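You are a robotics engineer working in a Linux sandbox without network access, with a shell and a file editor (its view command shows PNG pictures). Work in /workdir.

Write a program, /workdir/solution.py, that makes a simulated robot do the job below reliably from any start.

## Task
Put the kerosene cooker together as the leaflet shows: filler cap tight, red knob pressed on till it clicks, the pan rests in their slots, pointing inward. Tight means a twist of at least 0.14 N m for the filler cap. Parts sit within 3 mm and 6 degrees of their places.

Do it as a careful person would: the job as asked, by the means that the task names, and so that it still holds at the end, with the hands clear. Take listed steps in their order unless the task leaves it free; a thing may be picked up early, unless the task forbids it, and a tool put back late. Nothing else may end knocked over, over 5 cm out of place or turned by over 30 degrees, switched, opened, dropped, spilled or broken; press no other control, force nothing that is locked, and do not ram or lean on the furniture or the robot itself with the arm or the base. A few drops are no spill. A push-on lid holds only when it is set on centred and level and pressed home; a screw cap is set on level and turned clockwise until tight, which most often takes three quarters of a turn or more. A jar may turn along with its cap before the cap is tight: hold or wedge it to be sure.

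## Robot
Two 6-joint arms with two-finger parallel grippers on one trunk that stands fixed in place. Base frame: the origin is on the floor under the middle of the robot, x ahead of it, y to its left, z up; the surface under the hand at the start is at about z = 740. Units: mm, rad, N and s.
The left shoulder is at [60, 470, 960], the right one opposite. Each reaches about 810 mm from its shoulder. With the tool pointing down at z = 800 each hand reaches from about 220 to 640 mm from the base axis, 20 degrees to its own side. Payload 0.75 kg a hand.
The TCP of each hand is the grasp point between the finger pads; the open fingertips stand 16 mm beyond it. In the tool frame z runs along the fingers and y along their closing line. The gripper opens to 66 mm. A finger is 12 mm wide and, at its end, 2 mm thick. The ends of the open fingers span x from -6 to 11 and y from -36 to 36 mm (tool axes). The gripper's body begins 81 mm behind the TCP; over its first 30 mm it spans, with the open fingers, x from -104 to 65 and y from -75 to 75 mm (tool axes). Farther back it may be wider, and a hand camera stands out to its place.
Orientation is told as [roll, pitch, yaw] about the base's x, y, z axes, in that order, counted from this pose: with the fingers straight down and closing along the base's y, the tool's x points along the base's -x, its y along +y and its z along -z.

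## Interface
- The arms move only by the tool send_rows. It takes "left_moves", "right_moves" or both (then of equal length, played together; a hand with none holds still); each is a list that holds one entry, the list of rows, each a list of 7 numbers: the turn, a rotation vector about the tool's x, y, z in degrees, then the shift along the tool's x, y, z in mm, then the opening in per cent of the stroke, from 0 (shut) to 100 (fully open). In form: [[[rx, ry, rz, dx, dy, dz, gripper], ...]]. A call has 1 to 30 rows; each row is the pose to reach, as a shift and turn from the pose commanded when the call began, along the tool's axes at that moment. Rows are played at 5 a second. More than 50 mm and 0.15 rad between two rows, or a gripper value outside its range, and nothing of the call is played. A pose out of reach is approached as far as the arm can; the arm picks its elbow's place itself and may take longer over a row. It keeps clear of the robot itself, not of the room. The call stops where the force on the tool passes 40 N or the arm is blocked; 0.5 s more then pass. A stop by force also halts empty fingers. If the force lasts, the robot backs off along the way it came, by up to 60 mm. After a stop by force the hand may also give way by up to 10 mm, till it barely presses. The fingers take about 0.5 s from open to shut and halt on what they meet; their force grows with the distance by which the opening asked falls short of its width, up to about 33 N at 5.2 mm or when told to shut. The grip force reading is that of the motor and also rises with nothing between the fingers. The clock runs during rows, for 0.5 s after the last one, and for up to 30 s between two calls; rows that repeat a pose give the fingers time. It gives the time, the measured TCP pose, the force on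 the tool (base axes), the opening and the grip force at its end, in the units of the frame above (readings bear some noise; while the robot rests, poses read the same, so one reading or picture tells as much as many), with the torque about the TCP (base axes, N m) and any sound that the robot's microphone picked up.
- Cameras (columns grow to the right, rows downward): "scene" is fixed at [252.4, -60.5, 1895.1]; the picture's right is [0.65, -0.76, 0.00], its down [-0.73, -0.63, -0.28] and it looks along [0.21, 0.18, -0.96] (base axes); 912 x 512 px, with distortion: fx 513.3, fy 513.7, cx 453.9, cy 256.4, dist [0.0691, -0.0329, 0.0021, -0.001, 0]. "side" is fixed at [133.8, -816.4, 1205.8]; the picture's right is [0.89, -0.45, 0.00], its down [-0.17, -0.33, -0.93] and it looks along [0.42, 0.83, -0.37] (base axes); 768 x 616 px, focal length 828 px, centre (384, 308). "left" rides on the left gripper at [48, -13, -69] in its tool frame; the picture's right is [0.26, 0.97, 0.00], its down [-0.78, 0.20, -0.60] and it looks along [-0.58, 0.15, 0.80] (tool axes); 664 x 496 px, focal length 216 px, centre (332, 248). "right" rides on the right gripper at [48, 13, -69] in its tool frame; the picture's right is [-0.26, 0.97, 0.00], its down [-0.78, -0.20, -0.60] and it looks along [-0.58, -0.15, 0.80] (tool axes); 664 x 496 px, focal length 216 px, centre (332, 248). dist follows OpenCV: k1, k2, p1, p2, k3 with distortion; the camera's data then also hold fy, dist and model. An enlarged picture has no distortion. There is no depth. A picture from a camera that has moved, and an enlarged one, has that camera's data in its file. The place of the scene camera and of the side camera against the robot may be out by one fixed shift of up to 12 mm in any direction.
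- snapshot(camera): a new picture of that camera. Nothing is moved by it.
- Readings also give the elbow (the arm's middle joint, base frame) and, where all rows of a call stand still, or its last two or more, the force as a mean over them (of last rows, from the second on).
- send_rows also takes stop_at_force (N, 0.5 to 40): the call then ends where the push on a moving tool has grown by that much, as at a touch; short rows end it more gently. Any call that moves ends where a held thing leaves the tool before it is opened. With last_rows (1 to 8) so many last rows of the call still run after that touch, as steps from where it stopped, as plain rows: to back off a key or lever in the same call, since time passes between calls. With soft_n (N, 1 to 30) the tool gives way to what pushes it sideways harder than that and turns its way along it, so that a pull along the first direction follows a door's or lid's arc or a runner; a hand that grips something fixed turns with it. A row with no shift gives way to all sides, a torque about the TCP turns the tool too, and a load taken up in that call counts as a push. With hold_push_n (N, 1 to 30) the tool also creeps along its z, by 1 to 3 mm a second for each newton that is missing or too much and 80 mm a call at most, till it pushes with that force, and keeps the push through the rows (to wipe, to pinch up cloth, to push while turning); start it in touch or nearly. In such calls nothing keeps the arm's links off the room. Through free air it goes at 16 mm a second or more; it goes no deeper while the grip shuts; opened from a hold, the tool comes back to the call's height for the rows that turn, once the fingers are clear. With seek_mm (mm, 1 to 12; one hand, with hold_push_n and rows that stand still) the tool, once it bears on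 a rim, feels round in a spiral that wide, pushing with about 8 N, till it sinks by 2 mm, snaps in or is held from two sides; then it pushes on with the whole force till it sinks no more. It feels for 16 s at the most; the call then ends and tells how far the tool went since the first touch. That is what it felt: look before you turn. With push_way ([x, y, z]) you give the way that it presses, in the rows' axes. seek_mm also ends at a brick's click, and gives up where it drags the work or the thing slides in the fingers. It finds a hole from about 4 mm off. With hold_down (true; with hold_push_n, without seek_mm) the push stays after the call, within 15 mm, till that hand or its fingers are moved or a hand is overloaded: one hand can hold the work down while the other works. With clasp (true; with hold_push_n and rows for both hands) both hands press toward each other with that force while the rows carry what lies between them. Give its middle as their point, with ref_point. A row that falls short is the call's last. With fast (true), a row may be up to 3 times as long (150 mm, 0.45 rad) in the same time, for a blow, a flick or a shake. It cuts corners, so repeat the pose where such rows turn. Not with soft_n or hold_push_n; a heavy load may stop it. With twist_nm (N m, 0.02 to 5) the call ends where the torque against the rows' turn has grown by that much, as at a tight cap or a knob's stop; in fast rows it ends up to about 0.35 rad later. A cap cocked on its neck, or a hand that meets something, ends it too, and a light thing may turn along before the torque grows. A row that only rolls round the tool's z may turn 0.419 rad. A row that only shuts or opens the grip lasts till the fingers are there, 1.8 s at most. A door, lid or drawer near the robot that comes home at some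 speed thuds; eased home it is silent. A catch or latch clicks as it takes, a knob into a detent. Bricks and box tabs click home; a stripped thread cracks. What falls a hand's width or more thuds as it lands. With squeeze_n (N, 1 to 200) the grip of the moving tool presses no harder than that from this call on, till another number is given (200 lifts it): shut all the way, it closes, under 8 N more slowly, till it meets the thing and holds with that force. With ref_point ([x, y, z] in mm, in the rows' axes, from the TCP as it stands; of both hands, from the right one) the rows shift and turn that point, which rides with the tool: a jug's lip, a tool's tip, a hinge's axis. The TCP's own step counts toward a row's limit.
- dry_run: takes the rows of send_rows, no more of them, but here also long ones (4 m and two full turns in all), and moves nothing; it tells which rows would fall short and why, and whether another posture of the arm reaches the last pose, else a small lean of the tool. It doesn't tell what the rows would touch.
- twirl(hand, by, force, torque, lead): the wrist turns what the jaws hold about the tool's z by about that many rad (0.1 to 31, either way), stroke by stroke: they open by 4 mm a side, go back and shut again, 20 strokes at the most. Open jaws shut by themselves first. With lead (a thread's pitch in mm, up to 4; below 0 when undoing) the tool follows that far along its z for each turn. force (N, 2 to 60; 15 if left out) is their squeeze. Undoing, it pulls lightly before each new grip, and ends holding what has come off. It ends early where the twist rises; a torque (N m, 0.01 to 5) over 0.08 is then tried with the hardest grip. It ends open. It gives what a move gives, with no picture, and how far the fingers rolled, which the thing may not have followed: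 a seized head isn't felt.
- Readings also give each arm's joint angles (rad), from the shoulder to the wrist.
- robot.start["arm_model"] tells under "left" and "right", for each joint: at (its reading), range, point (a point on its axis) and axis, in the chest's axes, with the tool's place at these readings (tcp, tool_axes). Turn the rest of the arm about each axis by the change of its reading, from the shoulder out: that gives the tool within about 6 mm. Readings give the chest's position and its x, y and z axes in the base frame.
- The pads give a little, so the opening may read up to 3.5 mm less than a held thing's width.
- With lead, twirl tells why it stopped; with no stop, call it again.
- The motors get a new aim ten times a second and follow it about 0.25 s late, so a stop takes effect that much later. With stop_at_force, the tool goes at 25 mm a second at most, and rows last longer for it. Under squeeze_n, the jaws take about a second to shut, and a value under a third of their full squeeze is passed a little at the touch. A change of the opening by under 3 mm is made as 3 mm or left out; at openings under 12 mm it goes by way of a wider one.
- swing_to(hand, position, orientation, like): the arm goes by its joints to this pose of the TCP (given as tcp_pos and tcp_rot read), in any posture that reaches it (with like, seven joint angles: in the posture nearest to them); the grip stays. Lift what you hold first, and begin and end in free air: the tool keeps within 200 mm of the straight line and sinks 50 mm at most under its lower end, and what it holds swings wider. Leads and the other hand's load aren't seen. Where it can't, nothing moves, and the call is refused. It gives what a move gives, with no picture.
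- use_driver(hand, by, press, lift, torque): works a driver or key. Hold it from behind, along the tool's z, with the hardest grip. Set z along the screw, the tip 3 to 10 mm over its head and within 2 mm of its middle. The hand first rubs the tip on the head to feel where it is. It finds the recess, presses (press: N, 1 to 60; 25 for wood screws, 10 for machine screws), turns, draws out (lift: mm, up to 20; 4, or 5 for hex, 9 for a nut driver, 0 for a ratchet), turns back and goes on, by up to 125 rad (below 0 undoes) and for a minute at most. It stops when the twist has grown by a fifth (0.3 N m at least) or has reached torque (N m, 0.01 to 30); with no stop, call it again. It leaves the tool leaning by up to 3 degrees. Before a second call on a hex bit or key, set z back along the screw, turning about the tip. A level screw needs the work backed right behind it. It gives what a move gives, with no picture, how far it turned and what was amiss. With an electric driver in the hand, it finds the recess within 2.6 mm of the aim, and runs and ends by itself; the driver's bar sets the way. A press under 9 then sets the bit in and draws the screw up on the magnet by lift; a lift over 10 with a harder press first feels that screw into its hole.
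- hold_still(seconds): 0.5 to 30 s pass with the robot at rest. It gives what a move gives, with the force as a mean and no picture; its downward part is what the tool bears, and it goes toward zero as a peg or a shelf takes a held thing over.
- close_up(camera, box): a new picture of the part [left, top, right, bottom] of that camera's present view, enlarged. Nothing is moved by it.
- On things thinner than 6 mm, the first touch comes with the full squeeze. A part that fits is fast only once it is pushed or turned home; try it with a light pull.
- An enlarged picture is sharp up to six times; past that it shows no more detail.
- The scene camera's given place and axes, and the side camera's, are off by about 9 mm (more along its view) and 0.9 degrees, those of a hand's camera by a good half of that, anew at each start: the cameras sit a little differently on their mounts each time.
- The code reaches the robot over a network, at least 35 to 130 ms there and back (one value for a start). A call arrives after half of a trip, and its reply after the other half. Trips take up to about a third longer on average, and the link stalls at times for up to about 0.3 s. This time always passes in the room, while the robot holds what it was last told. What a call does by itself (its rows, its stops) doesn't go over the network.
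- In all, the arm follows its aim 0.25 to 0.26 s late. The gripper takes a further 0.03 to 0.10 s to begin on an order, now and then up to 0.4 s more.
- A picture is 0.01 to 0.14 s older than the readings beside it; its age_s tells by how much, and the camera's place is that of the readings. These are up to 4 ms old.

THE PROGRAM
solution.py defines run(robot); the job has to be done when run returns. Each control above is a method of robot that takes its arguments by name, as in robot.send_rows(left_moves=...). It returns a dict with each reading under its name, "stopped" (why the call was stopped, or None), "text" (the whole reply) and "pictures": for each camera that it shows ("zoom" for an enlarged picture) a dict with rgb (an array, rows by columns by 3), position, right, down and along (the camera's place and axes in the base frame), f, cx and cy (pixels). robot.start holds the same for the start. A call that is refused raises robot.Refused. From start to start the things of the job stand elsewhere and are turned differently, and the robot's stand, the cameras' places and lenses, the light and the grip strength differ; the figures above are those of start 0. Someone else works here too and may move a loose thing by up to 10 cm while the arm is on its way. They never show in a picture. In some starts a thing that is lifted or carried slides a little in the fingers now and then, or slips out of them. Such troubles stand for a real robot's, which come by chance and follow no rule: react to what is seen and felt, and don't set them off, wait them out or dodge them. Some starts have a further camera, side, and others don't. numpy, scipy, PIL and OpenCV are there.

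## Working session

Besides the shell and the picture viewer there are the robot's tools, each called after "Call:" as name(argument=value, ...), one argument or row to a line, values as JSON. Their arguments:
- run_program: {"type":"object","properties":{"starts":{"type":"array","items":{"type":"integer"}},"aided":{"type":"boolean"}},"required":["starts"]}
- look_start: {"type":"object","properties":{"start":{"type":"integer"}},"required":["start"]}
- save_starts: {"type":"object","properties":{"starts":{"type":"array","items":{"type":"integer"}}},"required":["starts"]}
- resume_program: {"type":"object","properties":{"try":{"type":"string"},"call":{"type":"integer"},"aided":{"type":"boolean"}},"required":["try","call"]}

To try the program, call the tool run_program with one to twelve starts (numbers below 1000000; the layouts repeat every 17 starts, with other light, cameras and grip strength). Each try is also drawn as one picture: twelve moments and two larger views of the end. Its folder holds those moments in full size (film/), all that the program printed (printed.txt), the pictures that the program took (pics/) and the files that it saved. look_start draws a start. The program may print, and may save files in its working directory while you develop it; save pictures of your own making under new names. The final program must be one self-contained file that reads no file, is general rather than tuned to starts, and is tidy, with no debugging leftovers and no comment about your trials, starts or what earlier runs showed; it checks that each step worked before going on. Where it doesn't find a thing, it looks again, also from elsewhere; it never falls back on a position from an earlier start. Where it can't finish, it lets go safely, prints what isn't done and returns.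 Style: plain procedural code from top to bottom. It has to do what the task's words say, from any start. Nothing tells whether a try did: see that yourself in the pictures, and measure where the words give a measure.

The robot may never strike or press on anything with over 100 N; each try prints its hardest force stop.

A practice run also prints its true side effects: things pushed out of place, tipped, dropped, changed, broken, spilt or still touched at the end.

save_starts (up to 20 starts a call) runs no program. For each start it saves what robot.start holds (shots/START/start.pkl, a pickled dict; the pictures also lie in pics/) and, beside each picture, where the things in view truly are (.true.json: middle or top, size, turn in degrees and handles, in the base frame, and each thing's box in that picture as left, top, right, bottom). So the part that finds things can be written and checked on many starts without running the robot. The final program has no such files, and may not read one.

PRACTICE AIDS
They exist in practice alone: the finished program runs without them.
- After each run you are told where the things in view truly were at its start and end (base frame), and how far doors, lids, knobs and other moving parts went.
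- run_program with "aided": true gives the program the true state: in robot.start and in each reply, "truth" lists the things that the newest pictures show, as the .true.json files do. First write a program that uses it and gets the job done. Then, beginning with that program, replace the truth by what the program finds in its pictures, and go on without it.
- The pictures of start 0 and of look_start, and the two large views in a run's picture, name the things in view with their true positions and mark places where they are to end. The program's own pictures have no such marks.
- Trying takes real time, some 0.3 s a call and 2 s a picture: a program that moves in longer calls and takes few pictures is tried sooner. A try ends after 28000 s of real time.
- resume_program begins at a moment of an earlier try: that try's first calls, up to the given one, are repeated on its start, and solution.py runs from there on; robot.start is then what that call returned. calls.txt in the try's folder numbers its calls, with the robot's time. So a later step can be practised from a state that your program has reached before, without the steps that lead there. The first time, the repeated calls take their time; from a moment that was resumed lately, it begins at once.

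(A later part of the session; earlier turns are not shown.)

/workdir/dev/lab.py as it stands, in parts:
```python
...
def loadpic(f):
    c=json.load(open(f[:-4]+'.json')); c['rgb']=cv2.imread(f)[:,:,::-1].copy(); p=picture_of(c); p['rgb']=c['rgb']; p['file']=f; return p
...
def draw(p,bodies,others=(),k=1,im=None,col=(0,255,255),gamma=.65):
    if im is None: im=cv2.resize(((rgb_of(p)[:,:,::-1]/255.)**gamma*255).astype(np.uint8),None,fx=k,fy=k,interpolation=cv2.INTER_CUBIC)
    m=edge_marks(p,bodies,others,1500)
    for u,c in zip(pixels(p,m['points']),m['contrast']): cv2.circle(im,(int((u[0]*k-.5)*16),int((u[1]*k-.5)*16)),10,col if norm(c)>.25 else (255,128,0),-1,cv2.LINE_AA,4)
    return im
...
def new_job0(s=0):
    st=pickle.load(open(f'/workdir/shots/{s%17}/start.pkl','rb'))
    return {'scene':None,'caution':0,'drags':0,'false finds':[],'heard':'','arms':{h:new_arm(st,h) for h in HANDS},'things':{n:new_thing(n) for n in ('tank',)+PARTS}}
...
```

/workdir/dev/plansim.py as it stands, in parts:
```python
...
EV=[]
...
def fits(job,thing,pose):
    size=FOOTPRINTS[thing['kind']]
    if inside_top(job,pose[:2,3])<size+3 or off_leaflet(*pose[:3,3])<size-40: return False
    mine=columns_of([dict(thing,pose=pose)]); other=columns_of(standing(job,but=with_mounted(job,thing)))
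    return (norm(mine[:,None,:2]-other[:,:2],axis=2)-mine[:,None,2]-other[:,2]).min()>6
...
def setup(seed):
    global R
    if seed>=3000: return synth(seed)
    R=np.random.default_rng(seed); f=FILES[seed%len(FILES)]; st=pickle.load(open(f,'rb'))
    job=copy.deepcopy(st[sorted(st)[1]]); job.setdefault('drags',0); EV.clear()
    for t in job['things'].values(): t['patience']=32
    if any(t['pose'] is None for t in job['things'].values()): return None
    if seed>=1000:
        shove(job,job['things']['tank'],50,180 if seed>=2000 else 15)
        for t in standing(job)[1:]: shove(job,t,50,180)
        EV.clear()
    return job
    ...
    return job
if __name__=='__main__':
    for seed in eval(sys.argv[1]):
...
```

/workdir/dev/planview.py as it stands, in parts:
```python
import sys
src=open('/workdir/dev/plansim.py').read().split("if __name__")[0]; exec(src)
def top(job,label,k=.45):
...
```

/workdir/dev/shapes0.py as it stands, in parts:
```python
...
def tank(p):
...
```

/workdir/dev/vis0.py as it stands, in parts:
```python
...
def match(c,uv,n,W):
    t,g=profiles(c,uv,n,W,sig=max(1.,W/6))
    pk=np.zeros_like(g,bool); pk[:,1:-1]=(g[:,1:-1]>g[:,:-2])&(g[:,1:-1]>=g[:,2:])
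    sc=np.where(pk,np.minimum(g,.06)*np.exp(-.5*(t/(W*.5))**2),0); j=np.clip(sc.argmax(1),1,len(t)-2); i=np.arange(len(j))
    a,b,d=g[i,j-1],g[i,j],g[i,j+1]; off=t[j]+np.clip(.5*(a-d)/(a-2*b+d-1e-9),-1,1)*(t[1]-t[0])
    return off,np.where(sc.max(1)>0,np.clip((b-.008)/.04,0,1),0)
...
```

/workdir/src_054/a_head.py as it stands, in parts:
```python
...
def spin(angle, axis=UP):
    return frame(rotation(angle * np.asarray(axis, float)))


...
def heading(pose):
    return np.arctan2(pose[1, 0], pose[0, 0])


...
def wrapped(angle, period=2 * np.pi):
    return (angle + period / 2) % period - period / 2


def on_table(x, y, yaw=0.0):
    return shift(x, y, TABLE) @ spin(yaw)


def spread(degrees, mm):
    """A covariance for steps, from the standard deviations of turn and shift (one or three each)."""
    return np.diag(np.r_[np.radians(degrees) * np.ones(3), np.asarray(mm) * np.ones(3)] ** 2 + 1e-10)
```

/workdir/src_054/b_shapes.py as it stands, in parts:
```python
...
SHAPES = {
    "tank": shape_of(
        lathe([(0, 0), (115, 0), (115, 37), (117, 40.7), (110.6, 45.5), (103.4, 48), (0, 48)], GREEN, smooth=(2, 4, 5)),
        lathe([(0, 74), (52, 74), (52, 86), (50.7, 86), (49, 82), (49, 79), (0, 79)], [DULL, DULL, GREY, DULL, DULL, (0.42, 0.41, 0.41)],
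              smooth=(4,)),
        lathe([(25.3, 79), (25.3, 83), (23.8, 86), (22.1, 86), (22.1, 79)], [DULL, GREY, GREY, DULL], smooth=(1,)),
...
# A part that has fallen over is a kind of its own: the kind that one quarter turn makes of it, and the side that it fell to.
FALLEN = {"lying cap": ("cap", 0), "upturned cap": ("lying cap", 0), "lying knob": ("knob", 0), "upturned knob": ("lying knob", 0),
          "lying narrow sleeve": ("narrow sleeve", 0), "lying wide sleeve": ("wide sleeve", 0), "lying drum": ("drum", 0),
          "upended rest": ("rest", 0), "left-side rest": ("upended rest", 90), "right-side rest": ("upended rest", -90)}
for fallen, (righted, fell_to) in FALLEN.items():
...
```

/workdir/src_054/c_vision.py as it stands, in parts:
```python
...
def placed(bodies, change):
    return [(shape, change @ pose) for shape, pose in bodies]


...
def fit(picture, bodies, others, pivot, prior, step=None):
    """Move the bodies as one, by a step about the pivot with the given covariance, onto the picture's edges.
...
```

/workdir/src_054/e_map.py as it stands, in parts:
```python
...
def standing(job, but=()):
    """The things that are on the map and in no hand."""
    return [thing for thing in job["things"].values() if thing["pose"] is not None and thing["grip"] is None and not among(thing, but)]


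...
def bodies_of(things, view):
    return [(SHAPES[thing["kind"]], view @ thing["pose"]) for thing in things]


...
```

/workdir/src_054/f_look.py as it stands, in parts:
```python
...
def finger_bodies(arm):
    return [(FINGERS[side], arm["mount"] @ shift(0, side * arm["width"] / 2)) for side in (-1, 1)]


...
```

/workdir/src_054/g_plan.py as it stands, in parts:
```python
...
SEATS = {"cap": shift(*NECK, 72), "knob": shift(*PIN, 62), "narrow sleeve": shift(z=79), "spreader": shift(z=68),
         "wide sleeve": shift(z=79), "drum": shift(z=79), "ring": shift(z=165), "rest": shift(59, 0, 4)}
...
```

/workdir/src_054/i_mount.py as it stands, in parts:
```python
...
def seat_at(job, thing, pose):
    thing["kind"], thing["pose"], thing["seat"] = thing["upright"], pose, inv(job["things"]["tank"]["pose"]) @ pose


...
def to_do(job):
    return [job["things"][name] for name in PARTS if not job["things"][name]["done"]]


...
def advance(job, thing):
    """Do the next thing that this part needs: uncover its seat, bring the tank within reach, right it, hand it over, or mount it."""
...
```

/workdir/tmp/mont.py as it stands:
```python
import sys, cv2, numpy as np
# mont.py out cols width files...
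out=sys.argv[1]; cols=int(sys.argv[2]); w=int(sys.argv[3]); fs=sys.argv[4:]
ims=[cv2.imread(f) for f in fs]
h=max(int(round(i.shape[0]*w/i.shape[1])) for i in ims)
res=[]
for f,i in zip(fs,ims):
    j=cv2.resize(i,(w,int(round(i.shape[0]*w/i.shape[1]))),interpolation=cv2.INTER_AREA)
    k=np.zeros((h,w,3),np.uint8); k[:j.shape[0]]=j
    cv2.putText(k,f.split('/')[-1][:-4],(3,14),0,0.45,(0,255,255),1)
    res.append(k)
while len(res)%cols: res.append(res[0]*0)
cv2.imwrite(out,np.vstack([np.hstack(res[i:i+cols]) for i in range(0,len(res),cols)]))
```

View /workdir/tmp/m.png

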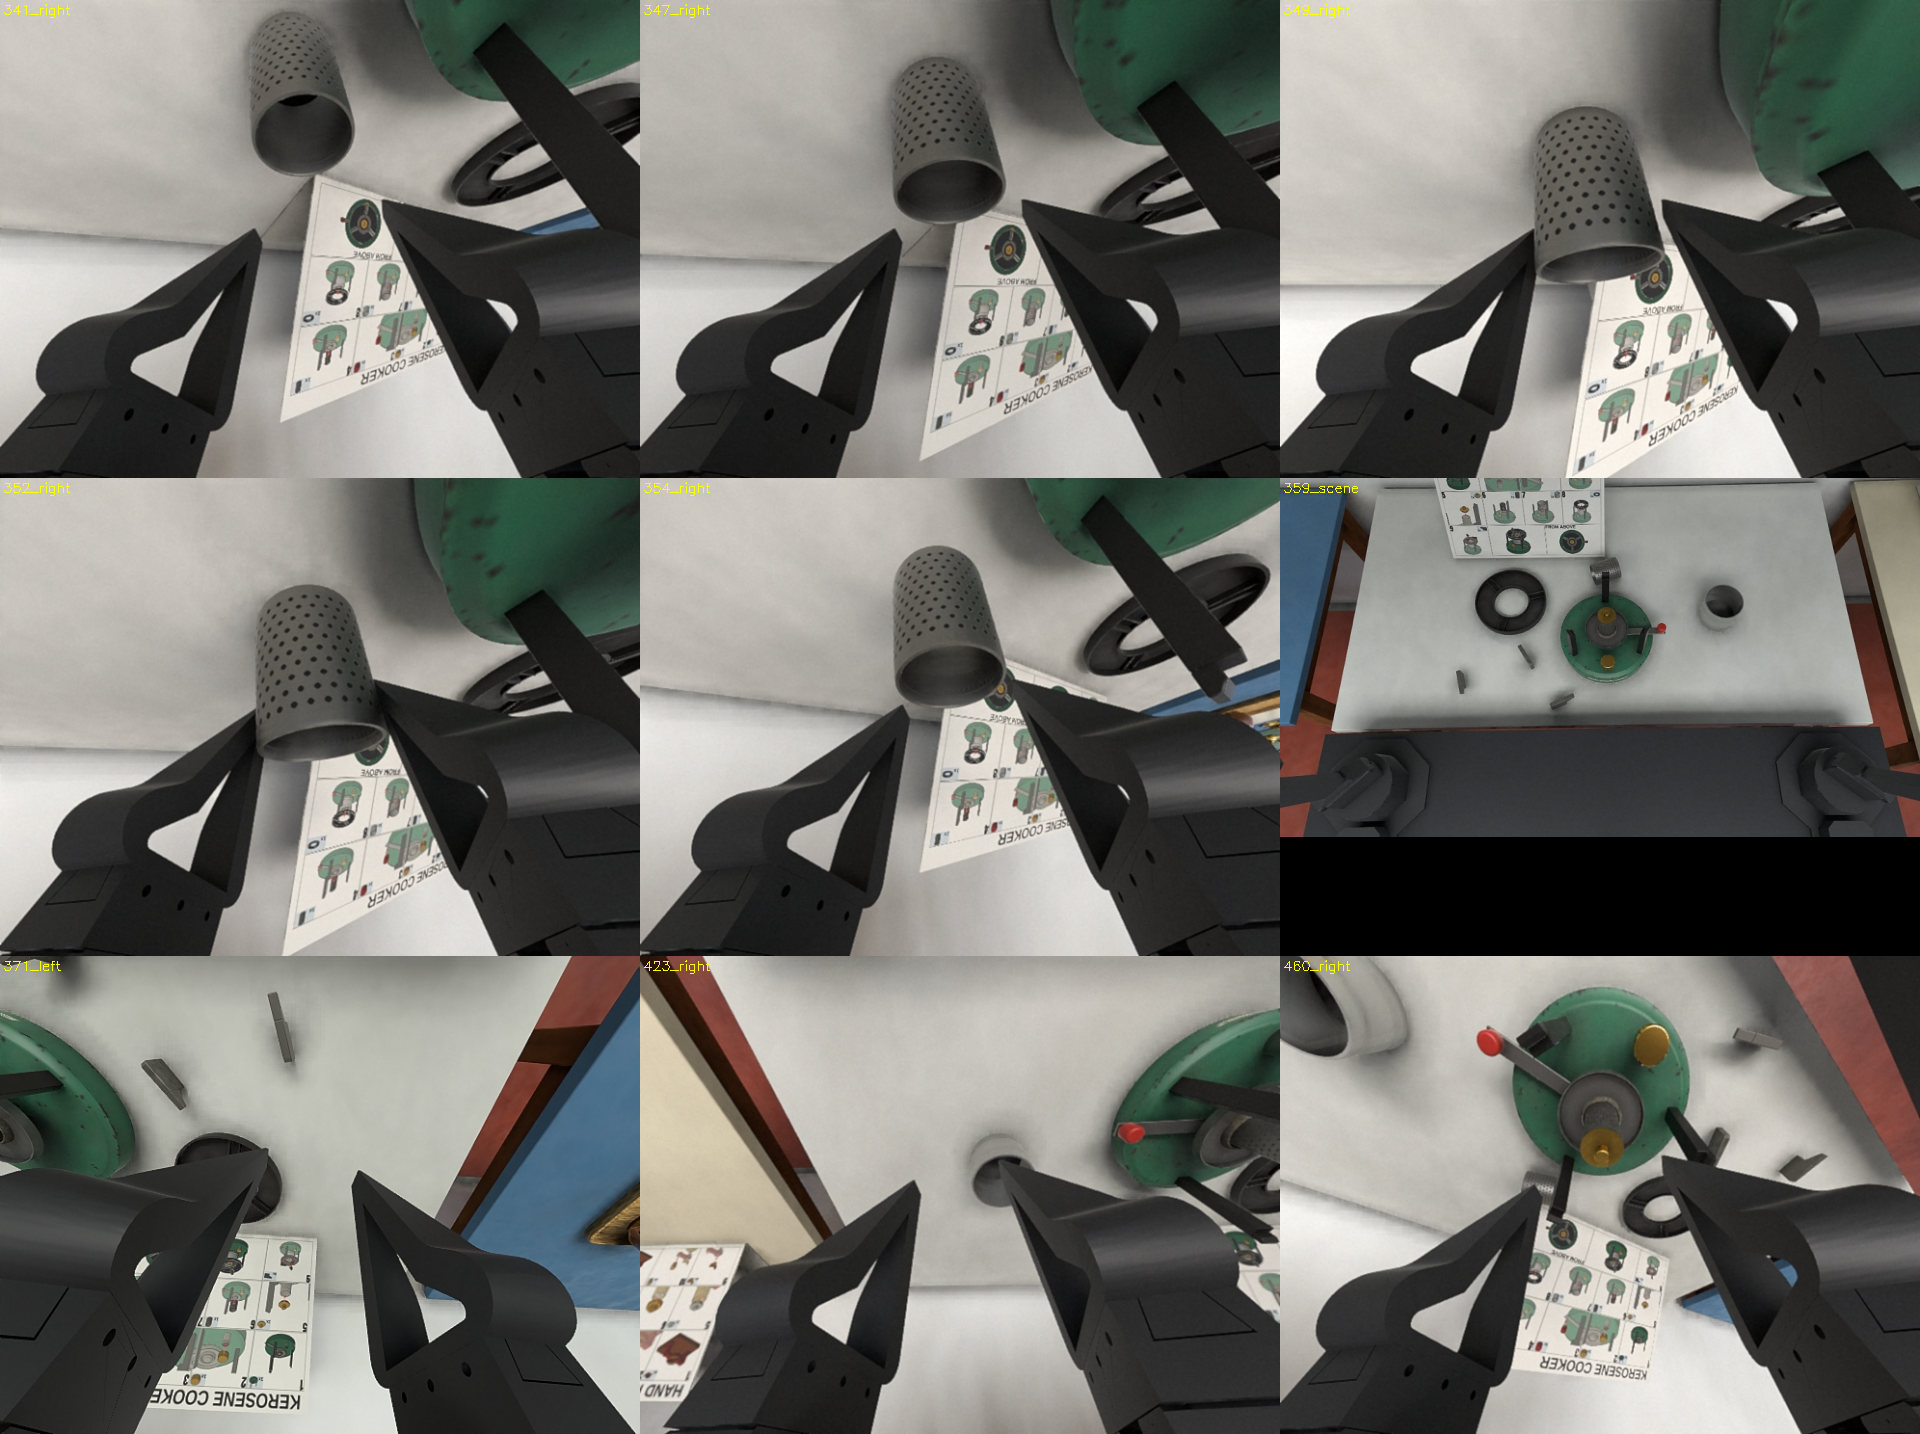

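```bash
cd /workdir && cat > tmp/drops.py <<'E'
import glob,pickle,re,numpy as np
for d in sorted(glob.glob('/workdir/runs/0[345]*_start*')):
    n=int(d.split('/')[-1][:3])
    if n in (32,33,34,35,37,38) or n<36: continue
    try: said=open(d+'/said.txt').read().splitlines(); log=pickle.load(open(d+'/log.pkl','rb'))
    except Exception: continue
    cur=None; start=0
    for i,l in enumerate(said):
        m=re.match(r'==== (mount|move) (cap|knob|narrow sleeve|spreader|wide sleeve|drum|ring|rest)',l)
        if m: cur=m.group(2); kind=m.group(1); at=i
        if l.startswith('TROUBLE') and ('left the tool' in l or 'slides' in l or 'not seen in the fingers' in l):
            c=int(l.split()[1]); key={'narrow sleeve':'narrow','wide sleeve':'wide'}.get(cur,cur)
            def tr(e): return [t for t in (e.get('truth') or e.get('reply',{}).get('truth') or []) if key in t['name']]
            print(d[-12:],c,kind,cur,'|',l[12:].replace('the commanded pose is now the measured one','')[:70],'| looks',sum(x.startswith('look') for x in said[at:i]))
E
python3 tmp/drops.py | cut -c1-170; cat tmp/tr.py
```

```text
/036_start39 92 mount cap | he cap slides in the fingers |  | looks 5
/036_start39 434 mount wide sleeve | the right arm stopped: stopped in row 4 (right hand): the held thing l | looks 4
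/036_start39 666 mount ring | the left arm stopped: stopped in row 12 (left hand): the held thing le | looks 6
/036_start40 277 mount narrow sleeve | the narrow sleeve slides in the fingers |  | looks 6
/036_start40 674 mount rest | the left arm stopped: stopped in row 4 (left hand): the held thing lef | looks 4
/036_start46 455 mount wide sleeve | the wide sleeve slides in the fingers |  | looks 7
/036_start47 286 mount cap | the cap slides in the fingers |  | looks 6
/036_start47 540 mount spreader | the right arm stopped: stopped in row 4 (right hand): the held thing l | looks 4
/036_start47 666 mount drum | the drum slides in the fingers |  | looks 6
/039_start74 410 mount drum | the drum is not seen in the fingers |  | looks 5
/039_start74 599 move rest | the left arm stopped: stopped in row 7 (left hand): the held thing lef | looks 4
/039_start80 594 mount ring | the ring slides in the fingers |  | looks 7
/039_start81 586 mount wide sleeve | the right arm stopped: stopped in row 5 (right hand): the held thing l | looks 3
/040_start85 854 mount rest | the rest 3 slides in the fingers |  | looks 6
/040_start88 197 mount cap | the right arm stopped: stopped in row 2 (right hand): the held thing l | looks 5
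/040_start88 916 mount rest | the left arm stopped: stopped in row 4 (left hand): the held thing lef | looks 3
/040_start90 402 mount drum | the right arm stopped: stopped in row 4 (right hand): the held thing l | looks 5
/040_start94 637 mount rest | the rest 2 is not seen in the fingers |  | looks 9
041_start105 62 move cap | he right arm stopped: stopped in row 5 (right hand): the held thing le | looks 4
041_start105 316 mount narrow sleeve | the narrow sleeve slides in the fingers |  | looks 7
041_start105 619 mount ring | the ring slides in the fingers |  | looks 5
041_start105 621 move ring | the left arm stopped: stopped in row 7 (left hand): the held thing lef | looks 0
/041_start99 755 mount rest | the rest 3 is not seen in the fingers |  | looks 4
042_start108 473 move rest | the left arm stopped: stopped in row 5 (left hand): the held thing lef | looks 4
042_start109 665 mount rest | the left arm stopped: stopped in row 4 (left hand): the held thing lef | looks 4
042_start111 340 mount narrow sleeve | the right arm stopped: stopped in row 5 (right hand): the held thing l | looks 4
042_start114 711 mount rest | the rest 3 slides in the fingers |  | looks 7
042_start115 631 mount drum | the drum slides in the fingers |  | looks 5
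042_start116 270 mount narrow sleeve | the narrow sleeve slides in the fingers |  | looks 5
042_start117 607 mount rest | the left arm stopped: stopped in row 4 (left hand): the held thing lef | looks 5
043_start108 723 mount rest | the left arm stopped: stopped in row 4 (left hand): the held thing lef | looks 4
043_start121 702 mount ring | the ring slides in the fingers |  | looks 5
045_start208 277 mount narrow sleeve | the narrow sleeve slides in the fingers |  | looks 5
046_start134 442 move rest | the left arm stopped: stopped in row 4 (left hand): the held thing lef | looks 3
046_start134 650 mount rest | the left arm stopped: stopped in row 4 (left hand): the held thing lef | looks 4
046_start137 115 mount cap | the cap slides in the fingers |  | looks 5
046_start140 606 mount spreader | the spreader slides in the fingers |  | looks 5
047_start148 480 move rest | the right arm stopped: stopped in row 26 (right hand): the held thing  | looks 4
047_start151 547 mount rest | the left arm stopped: stopped in row 4 (left hand): the held thing lef | looks 4
050_start174 220 move drum | the right arm stopped: stopped in row 1 (right hand): the held thing l | looks 4
050_start174 250 move cap | the right arm stopped: stopped in row 18 (right hand): the held thing  | looks 4
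050_start179 77 move rest | he left arm stopped: stopped in row 4 (left hand): the held thing left | looks 3
050_start180 163 move drum | the drum is not seen in the fingers |  | looks 6
053_start165 602 mount rest | the rest 1 slides in the fingers |  | looks 6
053_start165 714 mount rest | the rest 2 slides in the fingers |  | looks 5
053_start169 789 mount ring | the left arm stopped: stopped in row 4 (left hand): the held thing lef | looks 4
053_start169 878 mount rest | the rest 1 slides in the fingers |  | looks 5
053_start172 684 mount rest | the left arm stopped: stopped in row 4 (left hand): the held thing lef | looks 3
053_start176 72 move cap | he right arm stopped: stopped in row 4 (right hand): the held thing le | looks 4
053_start181 270 mount narrow sleeve | the narrow sleeve slides in the fingers |  | looks 5
import pickle,sys
L=pickle.load(open('/workdir/runs/'+sys.argv[1]+'/log.pkl','rb')); words=sys.argv[2].split(',')
for n in map(int,sys.argv[3:]):
    out=[]
    for w in words:
        t=[e for e in L[:n] if any(w in x['name'] for x in e['reply'].get('truth') or [])]
        if t: out+=[(t[-1]['n'],w,[round(v) for v in x['centre']],x['yaw'],x['tilt']) for x in t[-1]['reply']['truth'] if w in x['name']]
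    print(n,out)
```

```bash
cd /workdir && cat > dev/dropsim.py <<'E'
import sys
ARGS=sys.argv[1:]; sys.argv=sys.argv[:1]
exec(open('/workdir/dev/plansim.py').read().split("if __name__")[0])
WAYS={'cap':['cap','upturned cap','upturned cap','lying cap'],'knob':['knob','lying knob','lying knob','upturned knob'],'narrow sleeve':['lying narrow sleeve'],'wide sleeve':['lying wide sleeve'],
      'spreader':['spreader'],'drum':['drum','lying drum'],'ring':['ring'],'rest':['left-side rest','right-side rest','left-side rest','right-side rest','upended rest']}
mount0=mount
def drop(job,thing,plan):
    a,b=thing['pose'][:2,3],plan['goal'][:2,3]; old=thing['kind']; thing['kind']=str(R.choice(WAYS[thing['upright']]))
    for _ in range(200):
        p=a+(b-a)*(R.random() if R.random()<.15 else 0); d=abs(R.normal(0,18 if thing['kind'] in('ring','spreader','drum') or 'rest' in old else 45))+(30 if 'lying' in thing['kind'] and 'knob' not in old else 0); w=R.uniform(0,7)
        pose=on_table(p[0]+d*np.cos(w),p[1]+d*np.sin(w),R.uniform(0,7))
        if fits(job,thing,pose): break
    else: thing['kind']=old; return False
    thing['pose']=pose; job['note']='%s (%d,%d) %d D%d'%(thing['kind'],*pose[:2,3],np.degrees(heading(pose)),min(norm(a['shoulder'][:2]-pose[:2,3]) for a in job['arms'].values())); EV.append('DROP'); return True
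def mount(job,thing,plan):
    if thing['name']==job.get('victim') and drop(job,thing,plan): job['victim']=None; return
    mount0(job,thing,plan)
def dsim(seed,stop=None):
    job=setup(seed)
    if job is None: return None
    job['victim']=victim=str(R.choice(['cap','knob','narrow sleeve','narrow sleeve','wide sleeve','wide sleeve','spreader','drum','ring','rest 1','rest 2','rest 3'])); job['note']=''
    while to_do(job) and to_do(job)[0]['patience']>0 and not job['things'][victim]['done']:
        thing=to_do(job)[0]; thing['patience']-=1
        if stop and stop(job): return job
        try: advance(job,thing)
        except Trouble as e:
            EV.append('!')
            if EV[-3:]==['!']*3: break
    job['ok']=job['things'][victim]['done']
    return job
if __name__=='__main__':
    for seed in eval(ARGS[0]):
        t=time.time(); job=dsim(seed)
        if job is None: continue
        print(seed,'ok' if job['ok'] else 'FAIL',job['note'],'|','%.0fs'%(time.time()-t),' '.join(EV[EV.index('DROP'):] if 'DROP' in EV else EV),flush=True)
E
(timeout 560 python3 dev/dropsim.py "range(0,300,2)" > tmp/ds0.txt 2>&1 &  timeout 560 python3 dev/dropsim.py "range(1,300,2)" > tmp/ds1.txt 2>&1; wait); cat tmp/ds0.txt tmp/ds1.txt | wc -l; grep -hv " ok " tmp/ds0.txt tmp/ds1.txt | cut -c1-170
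```

```text
130
84 FAIL lying drum (524,-450) 142 D464 | 13s DROP ! ! !
110 FAIL lying drum (654,-175) -72 D664 | 19s DROP ! ! !
112 FAIL lying narrow sleeve (745,-194) 34 D739 | 14s DROP ! ! !
9 FAIL lying wide sleeve (778,-222) -26 D760 | 11s DROP ! ! !
37 FAIL lying knob (308,-215) 160 D355 | 19s DROP mv-narr ! ! !
51 FAIL lying wide sleeve (691,-183) -59 D693 | 16s DROP ! far drag ! ! !
87 FAIL lying drum (615,-208) 11 D613 | 18s DROP far drag ! ! !
```

View /workdir/runs/054_start233/film.png

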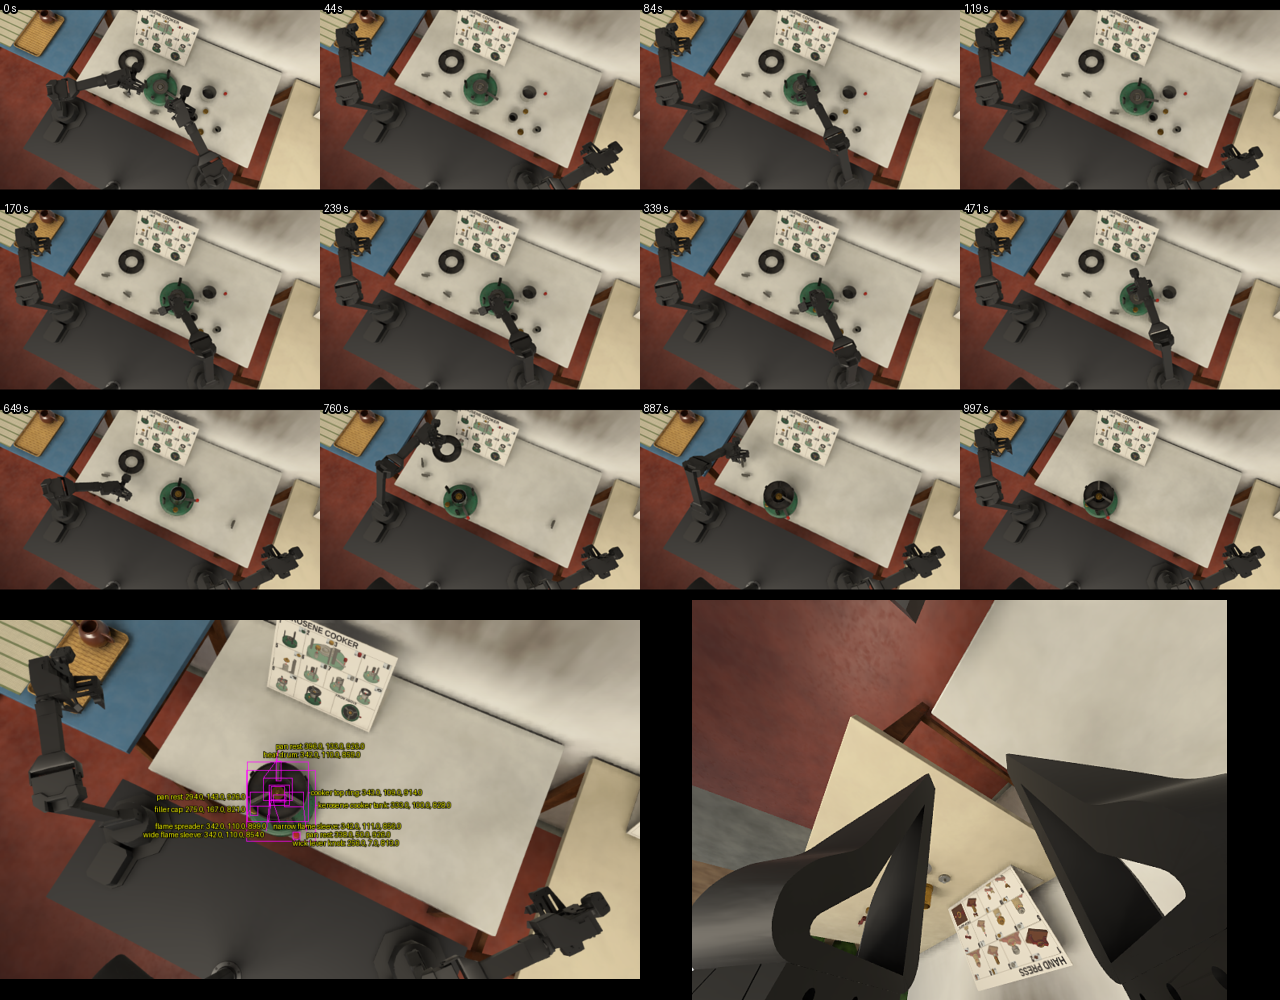

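```bash
cd /workdir && ls runs/054_start233/pics/*.png | sed 's/.*\///' | grep -v zoom | tr '\n' ' ' | cut -c1400-4200; cat tmp/ringyaw.py; python3 tmp/ringyaw.py 047 048 050 053 2>&1 | tail -50
```

```text
_right.png 491_right.png 494_right.png 497_right.png 499_right.png 503_right.png 506_right.png 509_right.png 513_right.png 526_right.png 532_left.png 536_left.png 539_left.png 541_left.png 543_left.png 546_left.png 549_left.png 551_left.png 566_left.png 569_left.png 572_left.png 575_left.png 578_left.png 580_left.png 582_left.png 584_left.png 586_left.png 588_left.png 590_left.png 592_left.png 594_left.png 596_left.png 598_left.png 600_left.png 602_left.png 604_left.png 607_left.png 609_left.png 611_left.png 613_left.png 615_left.png 617_left.png 619_left.png 623_left.png 627_left.png 629_left.png 634_left.png 637_left.png 639_left.png 642_left.png 644_left.png 647_left.png 649_left.png 663_left.png 665_left.png 668_left.png 691_left.png 695_left.png 700_right.png 703_right.png 709_right.png 712_right.png 714_right.png 716_right.png 718_right.png 724_right.png 728_right.png 750_right.png 754_right.png 759_left.png 764_left.png 770_left.png 773_left.png 775_left.png 777_left.png 779_left.png 783_left.png 800_left.png 804_left.png 807_left.png 811_left.png 814_left.png 816_left.png 818_left.png 821_left.png 823_left.png 825_left.png 827_left.png 832_left.png 845_left.png 849_left.png 852_left.png 855_left.png 859_left.png 862_left.png 
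import pickle,glob,sys
o=[]
for f in sorted(glob.glob('/workdir/runs/04[0-9]_start*/log.pkl')):
    L=pickle.load(open(f,'rb')); r=t=None
    for e in L:
        for x in e['reply'].get('truth') or []:
            if 'ring' in x['name']: r=x
            if 'tank' in x['name']: t=x
    if r and t and r['centre'][2]>900: o.append((round((r['yaw']-t['yaw']+60)%120-60),f.split('/')[-2]))
print(sorted(o))
[(-2, '040_start86'), (-1, '041_start101'), (-1, '041_start96'), (-1, '042_start109'), (-1, '042_start115'), (-1, '042_start118'), (-1, '043_start108'), (-1, '043_start129'), (-1, '043_start130'), (-1, '046_start135'), (-1, '046_start137'), (-1, '046_start139'), (-1, '046_start142'), (0, '040_start87'), (0, '040_start88'), (0, '040_start91'), (0, '040_start92'), (0, '040_start93'), (0, '040_start94'), (0, '041_start102'), (0, '041_start105'), (0, '041_start106'), (0, '041_start98'), (0, '041_start99'), (0, '042_start108'), (0, '042_start110'), (0, '042_start111'), (0, '042_start113'), (0, '042_start114'), (0, '042_start117'), (0, '042_start119'), (0, '043_start120'), (0, '043_start122'), (0, '043_start123'), (0, '043_start126'), (0, '043_start128'), (0, '045_start203'), (0, '045_start207'), (0, '045_start208'), (0, '046_start134'), (0, '046_start136'), (0, '046_start138'), (0, '046_start140'), (0, '046_start141'), (0, '047_start144'), (0, '047_start145'), (0, '047_start146'), (0, '047_start147'), (0, '047_start149'), (0, '047_start150'), (0, '047_start153'), (0, '048_start144'), (0, '048_start157'), (0, '048_start159'), (0, '048_start160'), (0, '048_start161'), (0, '048_start162'), (0, '048_start164'), (1, '040_start85'), (1, '040_start89'), (1, '040_start90'), (1, '040_start95'), (1, '041_start100'), (1, '041_start103'), (1, '041_start104'), (1, '041_start107'), (1, '041_start97'),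 (1, '042_start112'), (1, '042_start116'), (1, '043_start121'), (1, '043_start125'), (1, '043_start127'), (1, '045_start212'), (1, '046_start131'), (1, '046_start133'), (1, '047_start143'), (1, '047_start148'), (1, '047_start151'), (1, '047_start152'), (1, '047_start154'), (1, '048_start152'), (1, '048_start155'), (1, '048_start156'), (1, '048_start158'), (2, '040_start83'), (2, '043_start124'), (2, '048_start163'), (5, '046_start132')]
```

```bash
cd /workdir && P=runs/054_start233/pics; python3 tmp/mont.py tmp/m.png 4 500 $P/617_left.png $P/619_left.png $P/623_left.png $P/634_left.png $P/639_left.png $P/644_left.png $P/649_left.png $P/663_left.png $P/665_left.png $P/668_left.png $P/691_left.png $P/695_left.png
```

```text
(no output)
```

View /workdir/tmp/m.png

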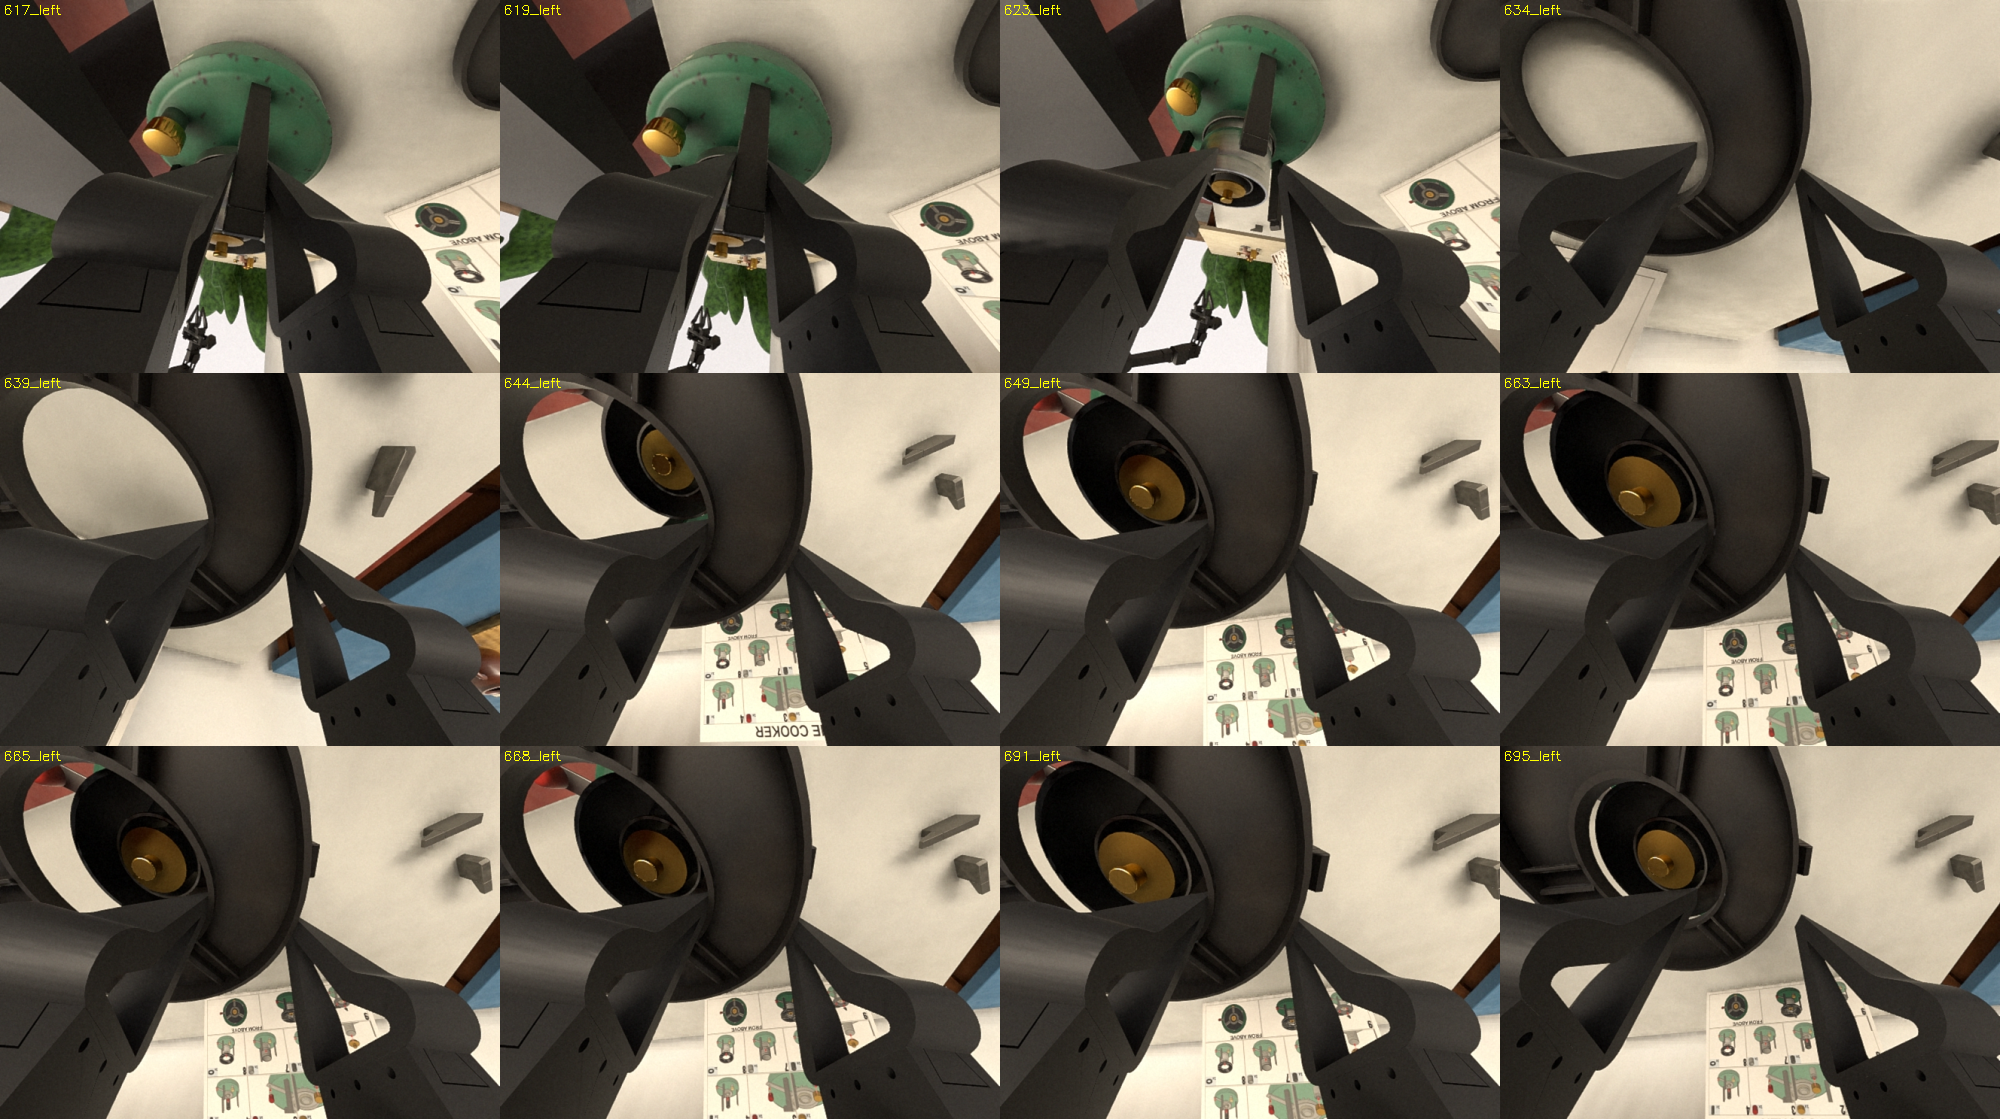

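```bash
cd /workdir && cat > tmp/r233.py <<'E'
exec(open('/workdir/dev/lab.py').read())
job=new_job0(233); T=job['things']; tank=on_table(342,111,np.radians(-130)); T['tank']['pose']=tank
for n,z in (('cap',None),('knob',None),('narrow sleeve',None),('wide sleeve',None),('drum',None)): seat_at(job,T[n],tank@SEATS[n])
seat_at(job,T['spreader'],T['narrow sleeve']['pose']@SEATS['spreader'])
ims=[]
for f in sys.argv[1:]:
    p=loadpic('/workdir/runs/054_start233/pics/'+f+'.png'); hand=f.split('_')[1]; arm=job['arms'][hand]; view=inv(p['pose'])
    arm['width']=float(os.environ.get('W',40)); fing=finger_bodies(arm)
    ring=tank@SEATS['ring']@spin(np.radians(2.5)); 
    bodies=bodies_of(standing(job),view)+[(SHAPES['ring'],view@ring)]
    r=fit(p,bodies,fing,np.eye(4),spread(3,10)); view=r['change']@view
    r1=fit(p,bodies_of(standing(job),view),fing+[(SHAPES['ring'],view@ring)],view@tank,spread((0.3,0.3,4),1))
    r2=fit(p,[(SHAPES['ring'],view@ring)],fing+bodies_of(standing(job),view),view@ring,spread((0.3,0.3,4),1))
    print(f,'all %.2f'%r['score'],'tank %.2f %.1f'%(r1['score'],np.degrees(r1['step'][2])),'ring %.2f %.1f'%(r2['score'],2.5+np.degrees(r2['step'][2])),'sd',[np.degrees(np.sqrt(inv(x['gained']+inv(spread((0.3,0.3,4),1)))[2,2])).round(2) for x in (r1,r2)])
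    ims.append(draw(p,placed(bodies_of(standing(job),view),r1['change'])+[(SHAPES['ring'],r2['change']@view@ring)],fing))
while len(ims)%3: ims.append(ims[0]*0)
cv2.imwrite('/workdir/tmp/m.png',np.vstack([np.hstack(ims[i:i+3]) for i in range(0,len(ims),3)]))
E
W=64 python3 tmp/r233.py 695_left 700_right 703_right 754_right 759_left 852_left
```

```text
695_left all 0.73 tank 0.57 -0.1 ring 0.81 2.5 sd [np.float64(0.28), np.float64(0.06)]
700_right all 0.00 tank 0.00 0.0 ring 0.00 2.5 sd [np.float64(4.0), np.float64(4.0)]
703_right all 0.00 tank 0.00 0.0 ring 0.00 2.5 sd [np.float64(4.0), np.float64(4.0)]
754_right all 0.52 tank 0.53 -1.8 ring 0.65 2.4 sd [np.float64(0.38), np.float64(0.06)]
759_left all 0.00 tank 0.00 0.0 ring 0.00 2.5 sd [np.float64(4.0), np.float64(4.0)]
852_left all 0.57 tank 0.56 -1.6 ring 0.64 2.5 sd [np.float64(0.34), np.float64(0.07)]
```

View /workdir/tmp/m.png

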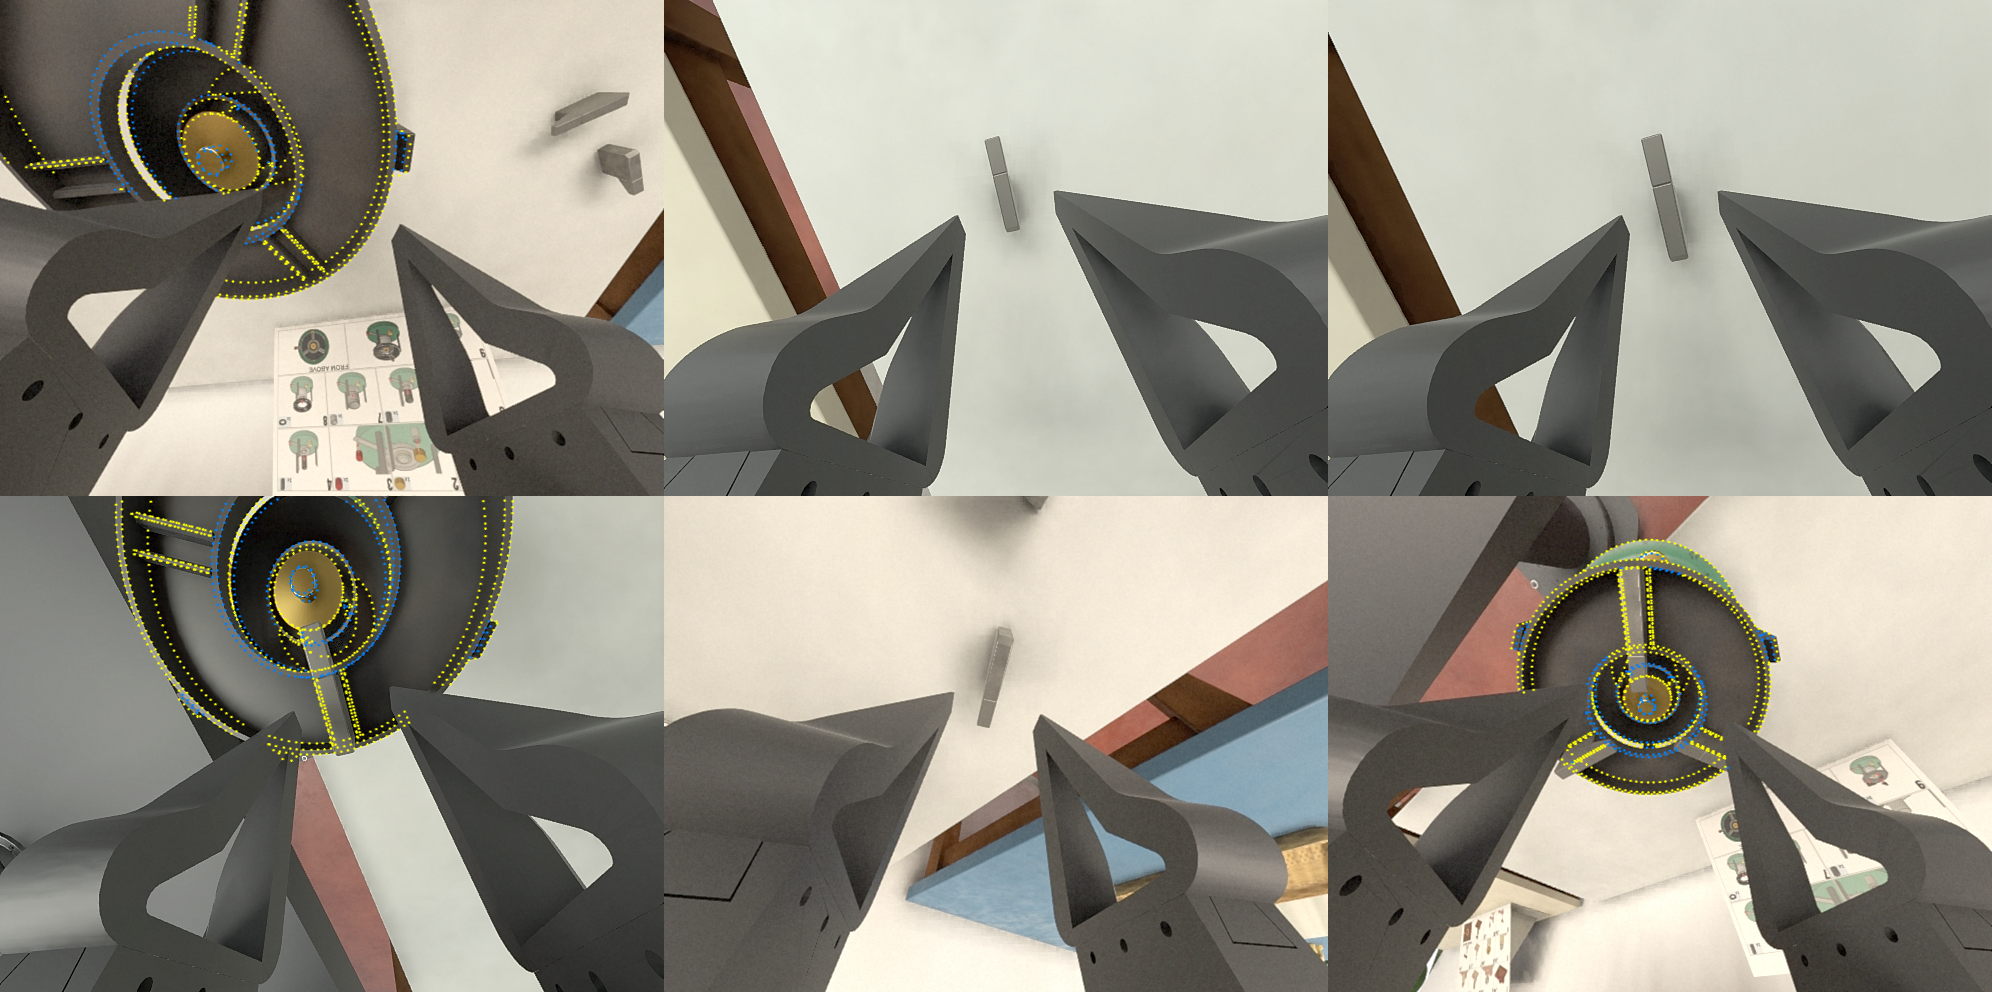

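```bash
cd /workdir && cat > tmp/tyaw.py <<'E'
exec(open('/workdir/dev/lab.py').read())
out=[]
for f in sorted(glob.glob('/workdir/runs/04[1-8]_*/states.pkl')+glob.glob('/workdir/runs/05*/states.pkl')):
    st=pickle.load(open(f,'rb')); L=pickle.load(open(f.replace('states','log'),'rb'))
    def truth(n):
        for e in L[:n][::-1]:
            for x in e['reply'].get('truth') or []:
                if 'tank' in x['name']: return x['yaw']
    ks=sorted(st); errs=[]
    for k in ks[1:]:
        T=st[k]['things']; t=truth(k)
        if T['tank']['pose'] is None or t is None: continue
        errs.append((k,T['drum']['done'],T['ring']['done'],np.degrees(wrapped(heading(T['tank']['pose'])-np.radians(t))),st[k].get('drags',0)))
    if not errs or not errs[-1][2]: continue
    e0=errs[0][3]; before=[e for e in errs if e[1] and not e[2]]
    r=[x for e in L for x in e['reply'].get('truth') or [] if 'ring' in x['name']][-1]
    out.append((f.split('/')[-2],round(before[0][3]-e0,1),round(before[-1][3]-e0,1),len(before),round((r['yaw']-truth(10**6)+60)%120-60)))
a=np.array([o[1:] for o in out]); print(len(a),a.std(0),np.corrcoef(a[:,1],a[:,3])[0,1]); print([o for o in out if abs(o[2])>1.6 or abs(o[4])>1])
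E
python3 tmp/tyaw.py
```

```text
88 [0.46 0.68 1.3  0.87] 0.3390342459178402
[('041_start102', np.float64(-0.4), np.float64(2.4), 2, 0), ('041_start104', np.float64(-0.8), np.float64(2.2), 5, 1), ('043_start124', np.float64(-0.1), np.float64(0.4), 2, 2), ('046_start132', np.float64(-0.0), np.float64(0.6), 4, 5), ('048_start155', np.float64(-0.3), np.float64(1.7), 4, 1), ('048_start163', np.float64(0.1), np.float64(1.4), 5, 2), ('053_start170', np.float64(0.4), np.float64(2.2), 3, 1)]
```

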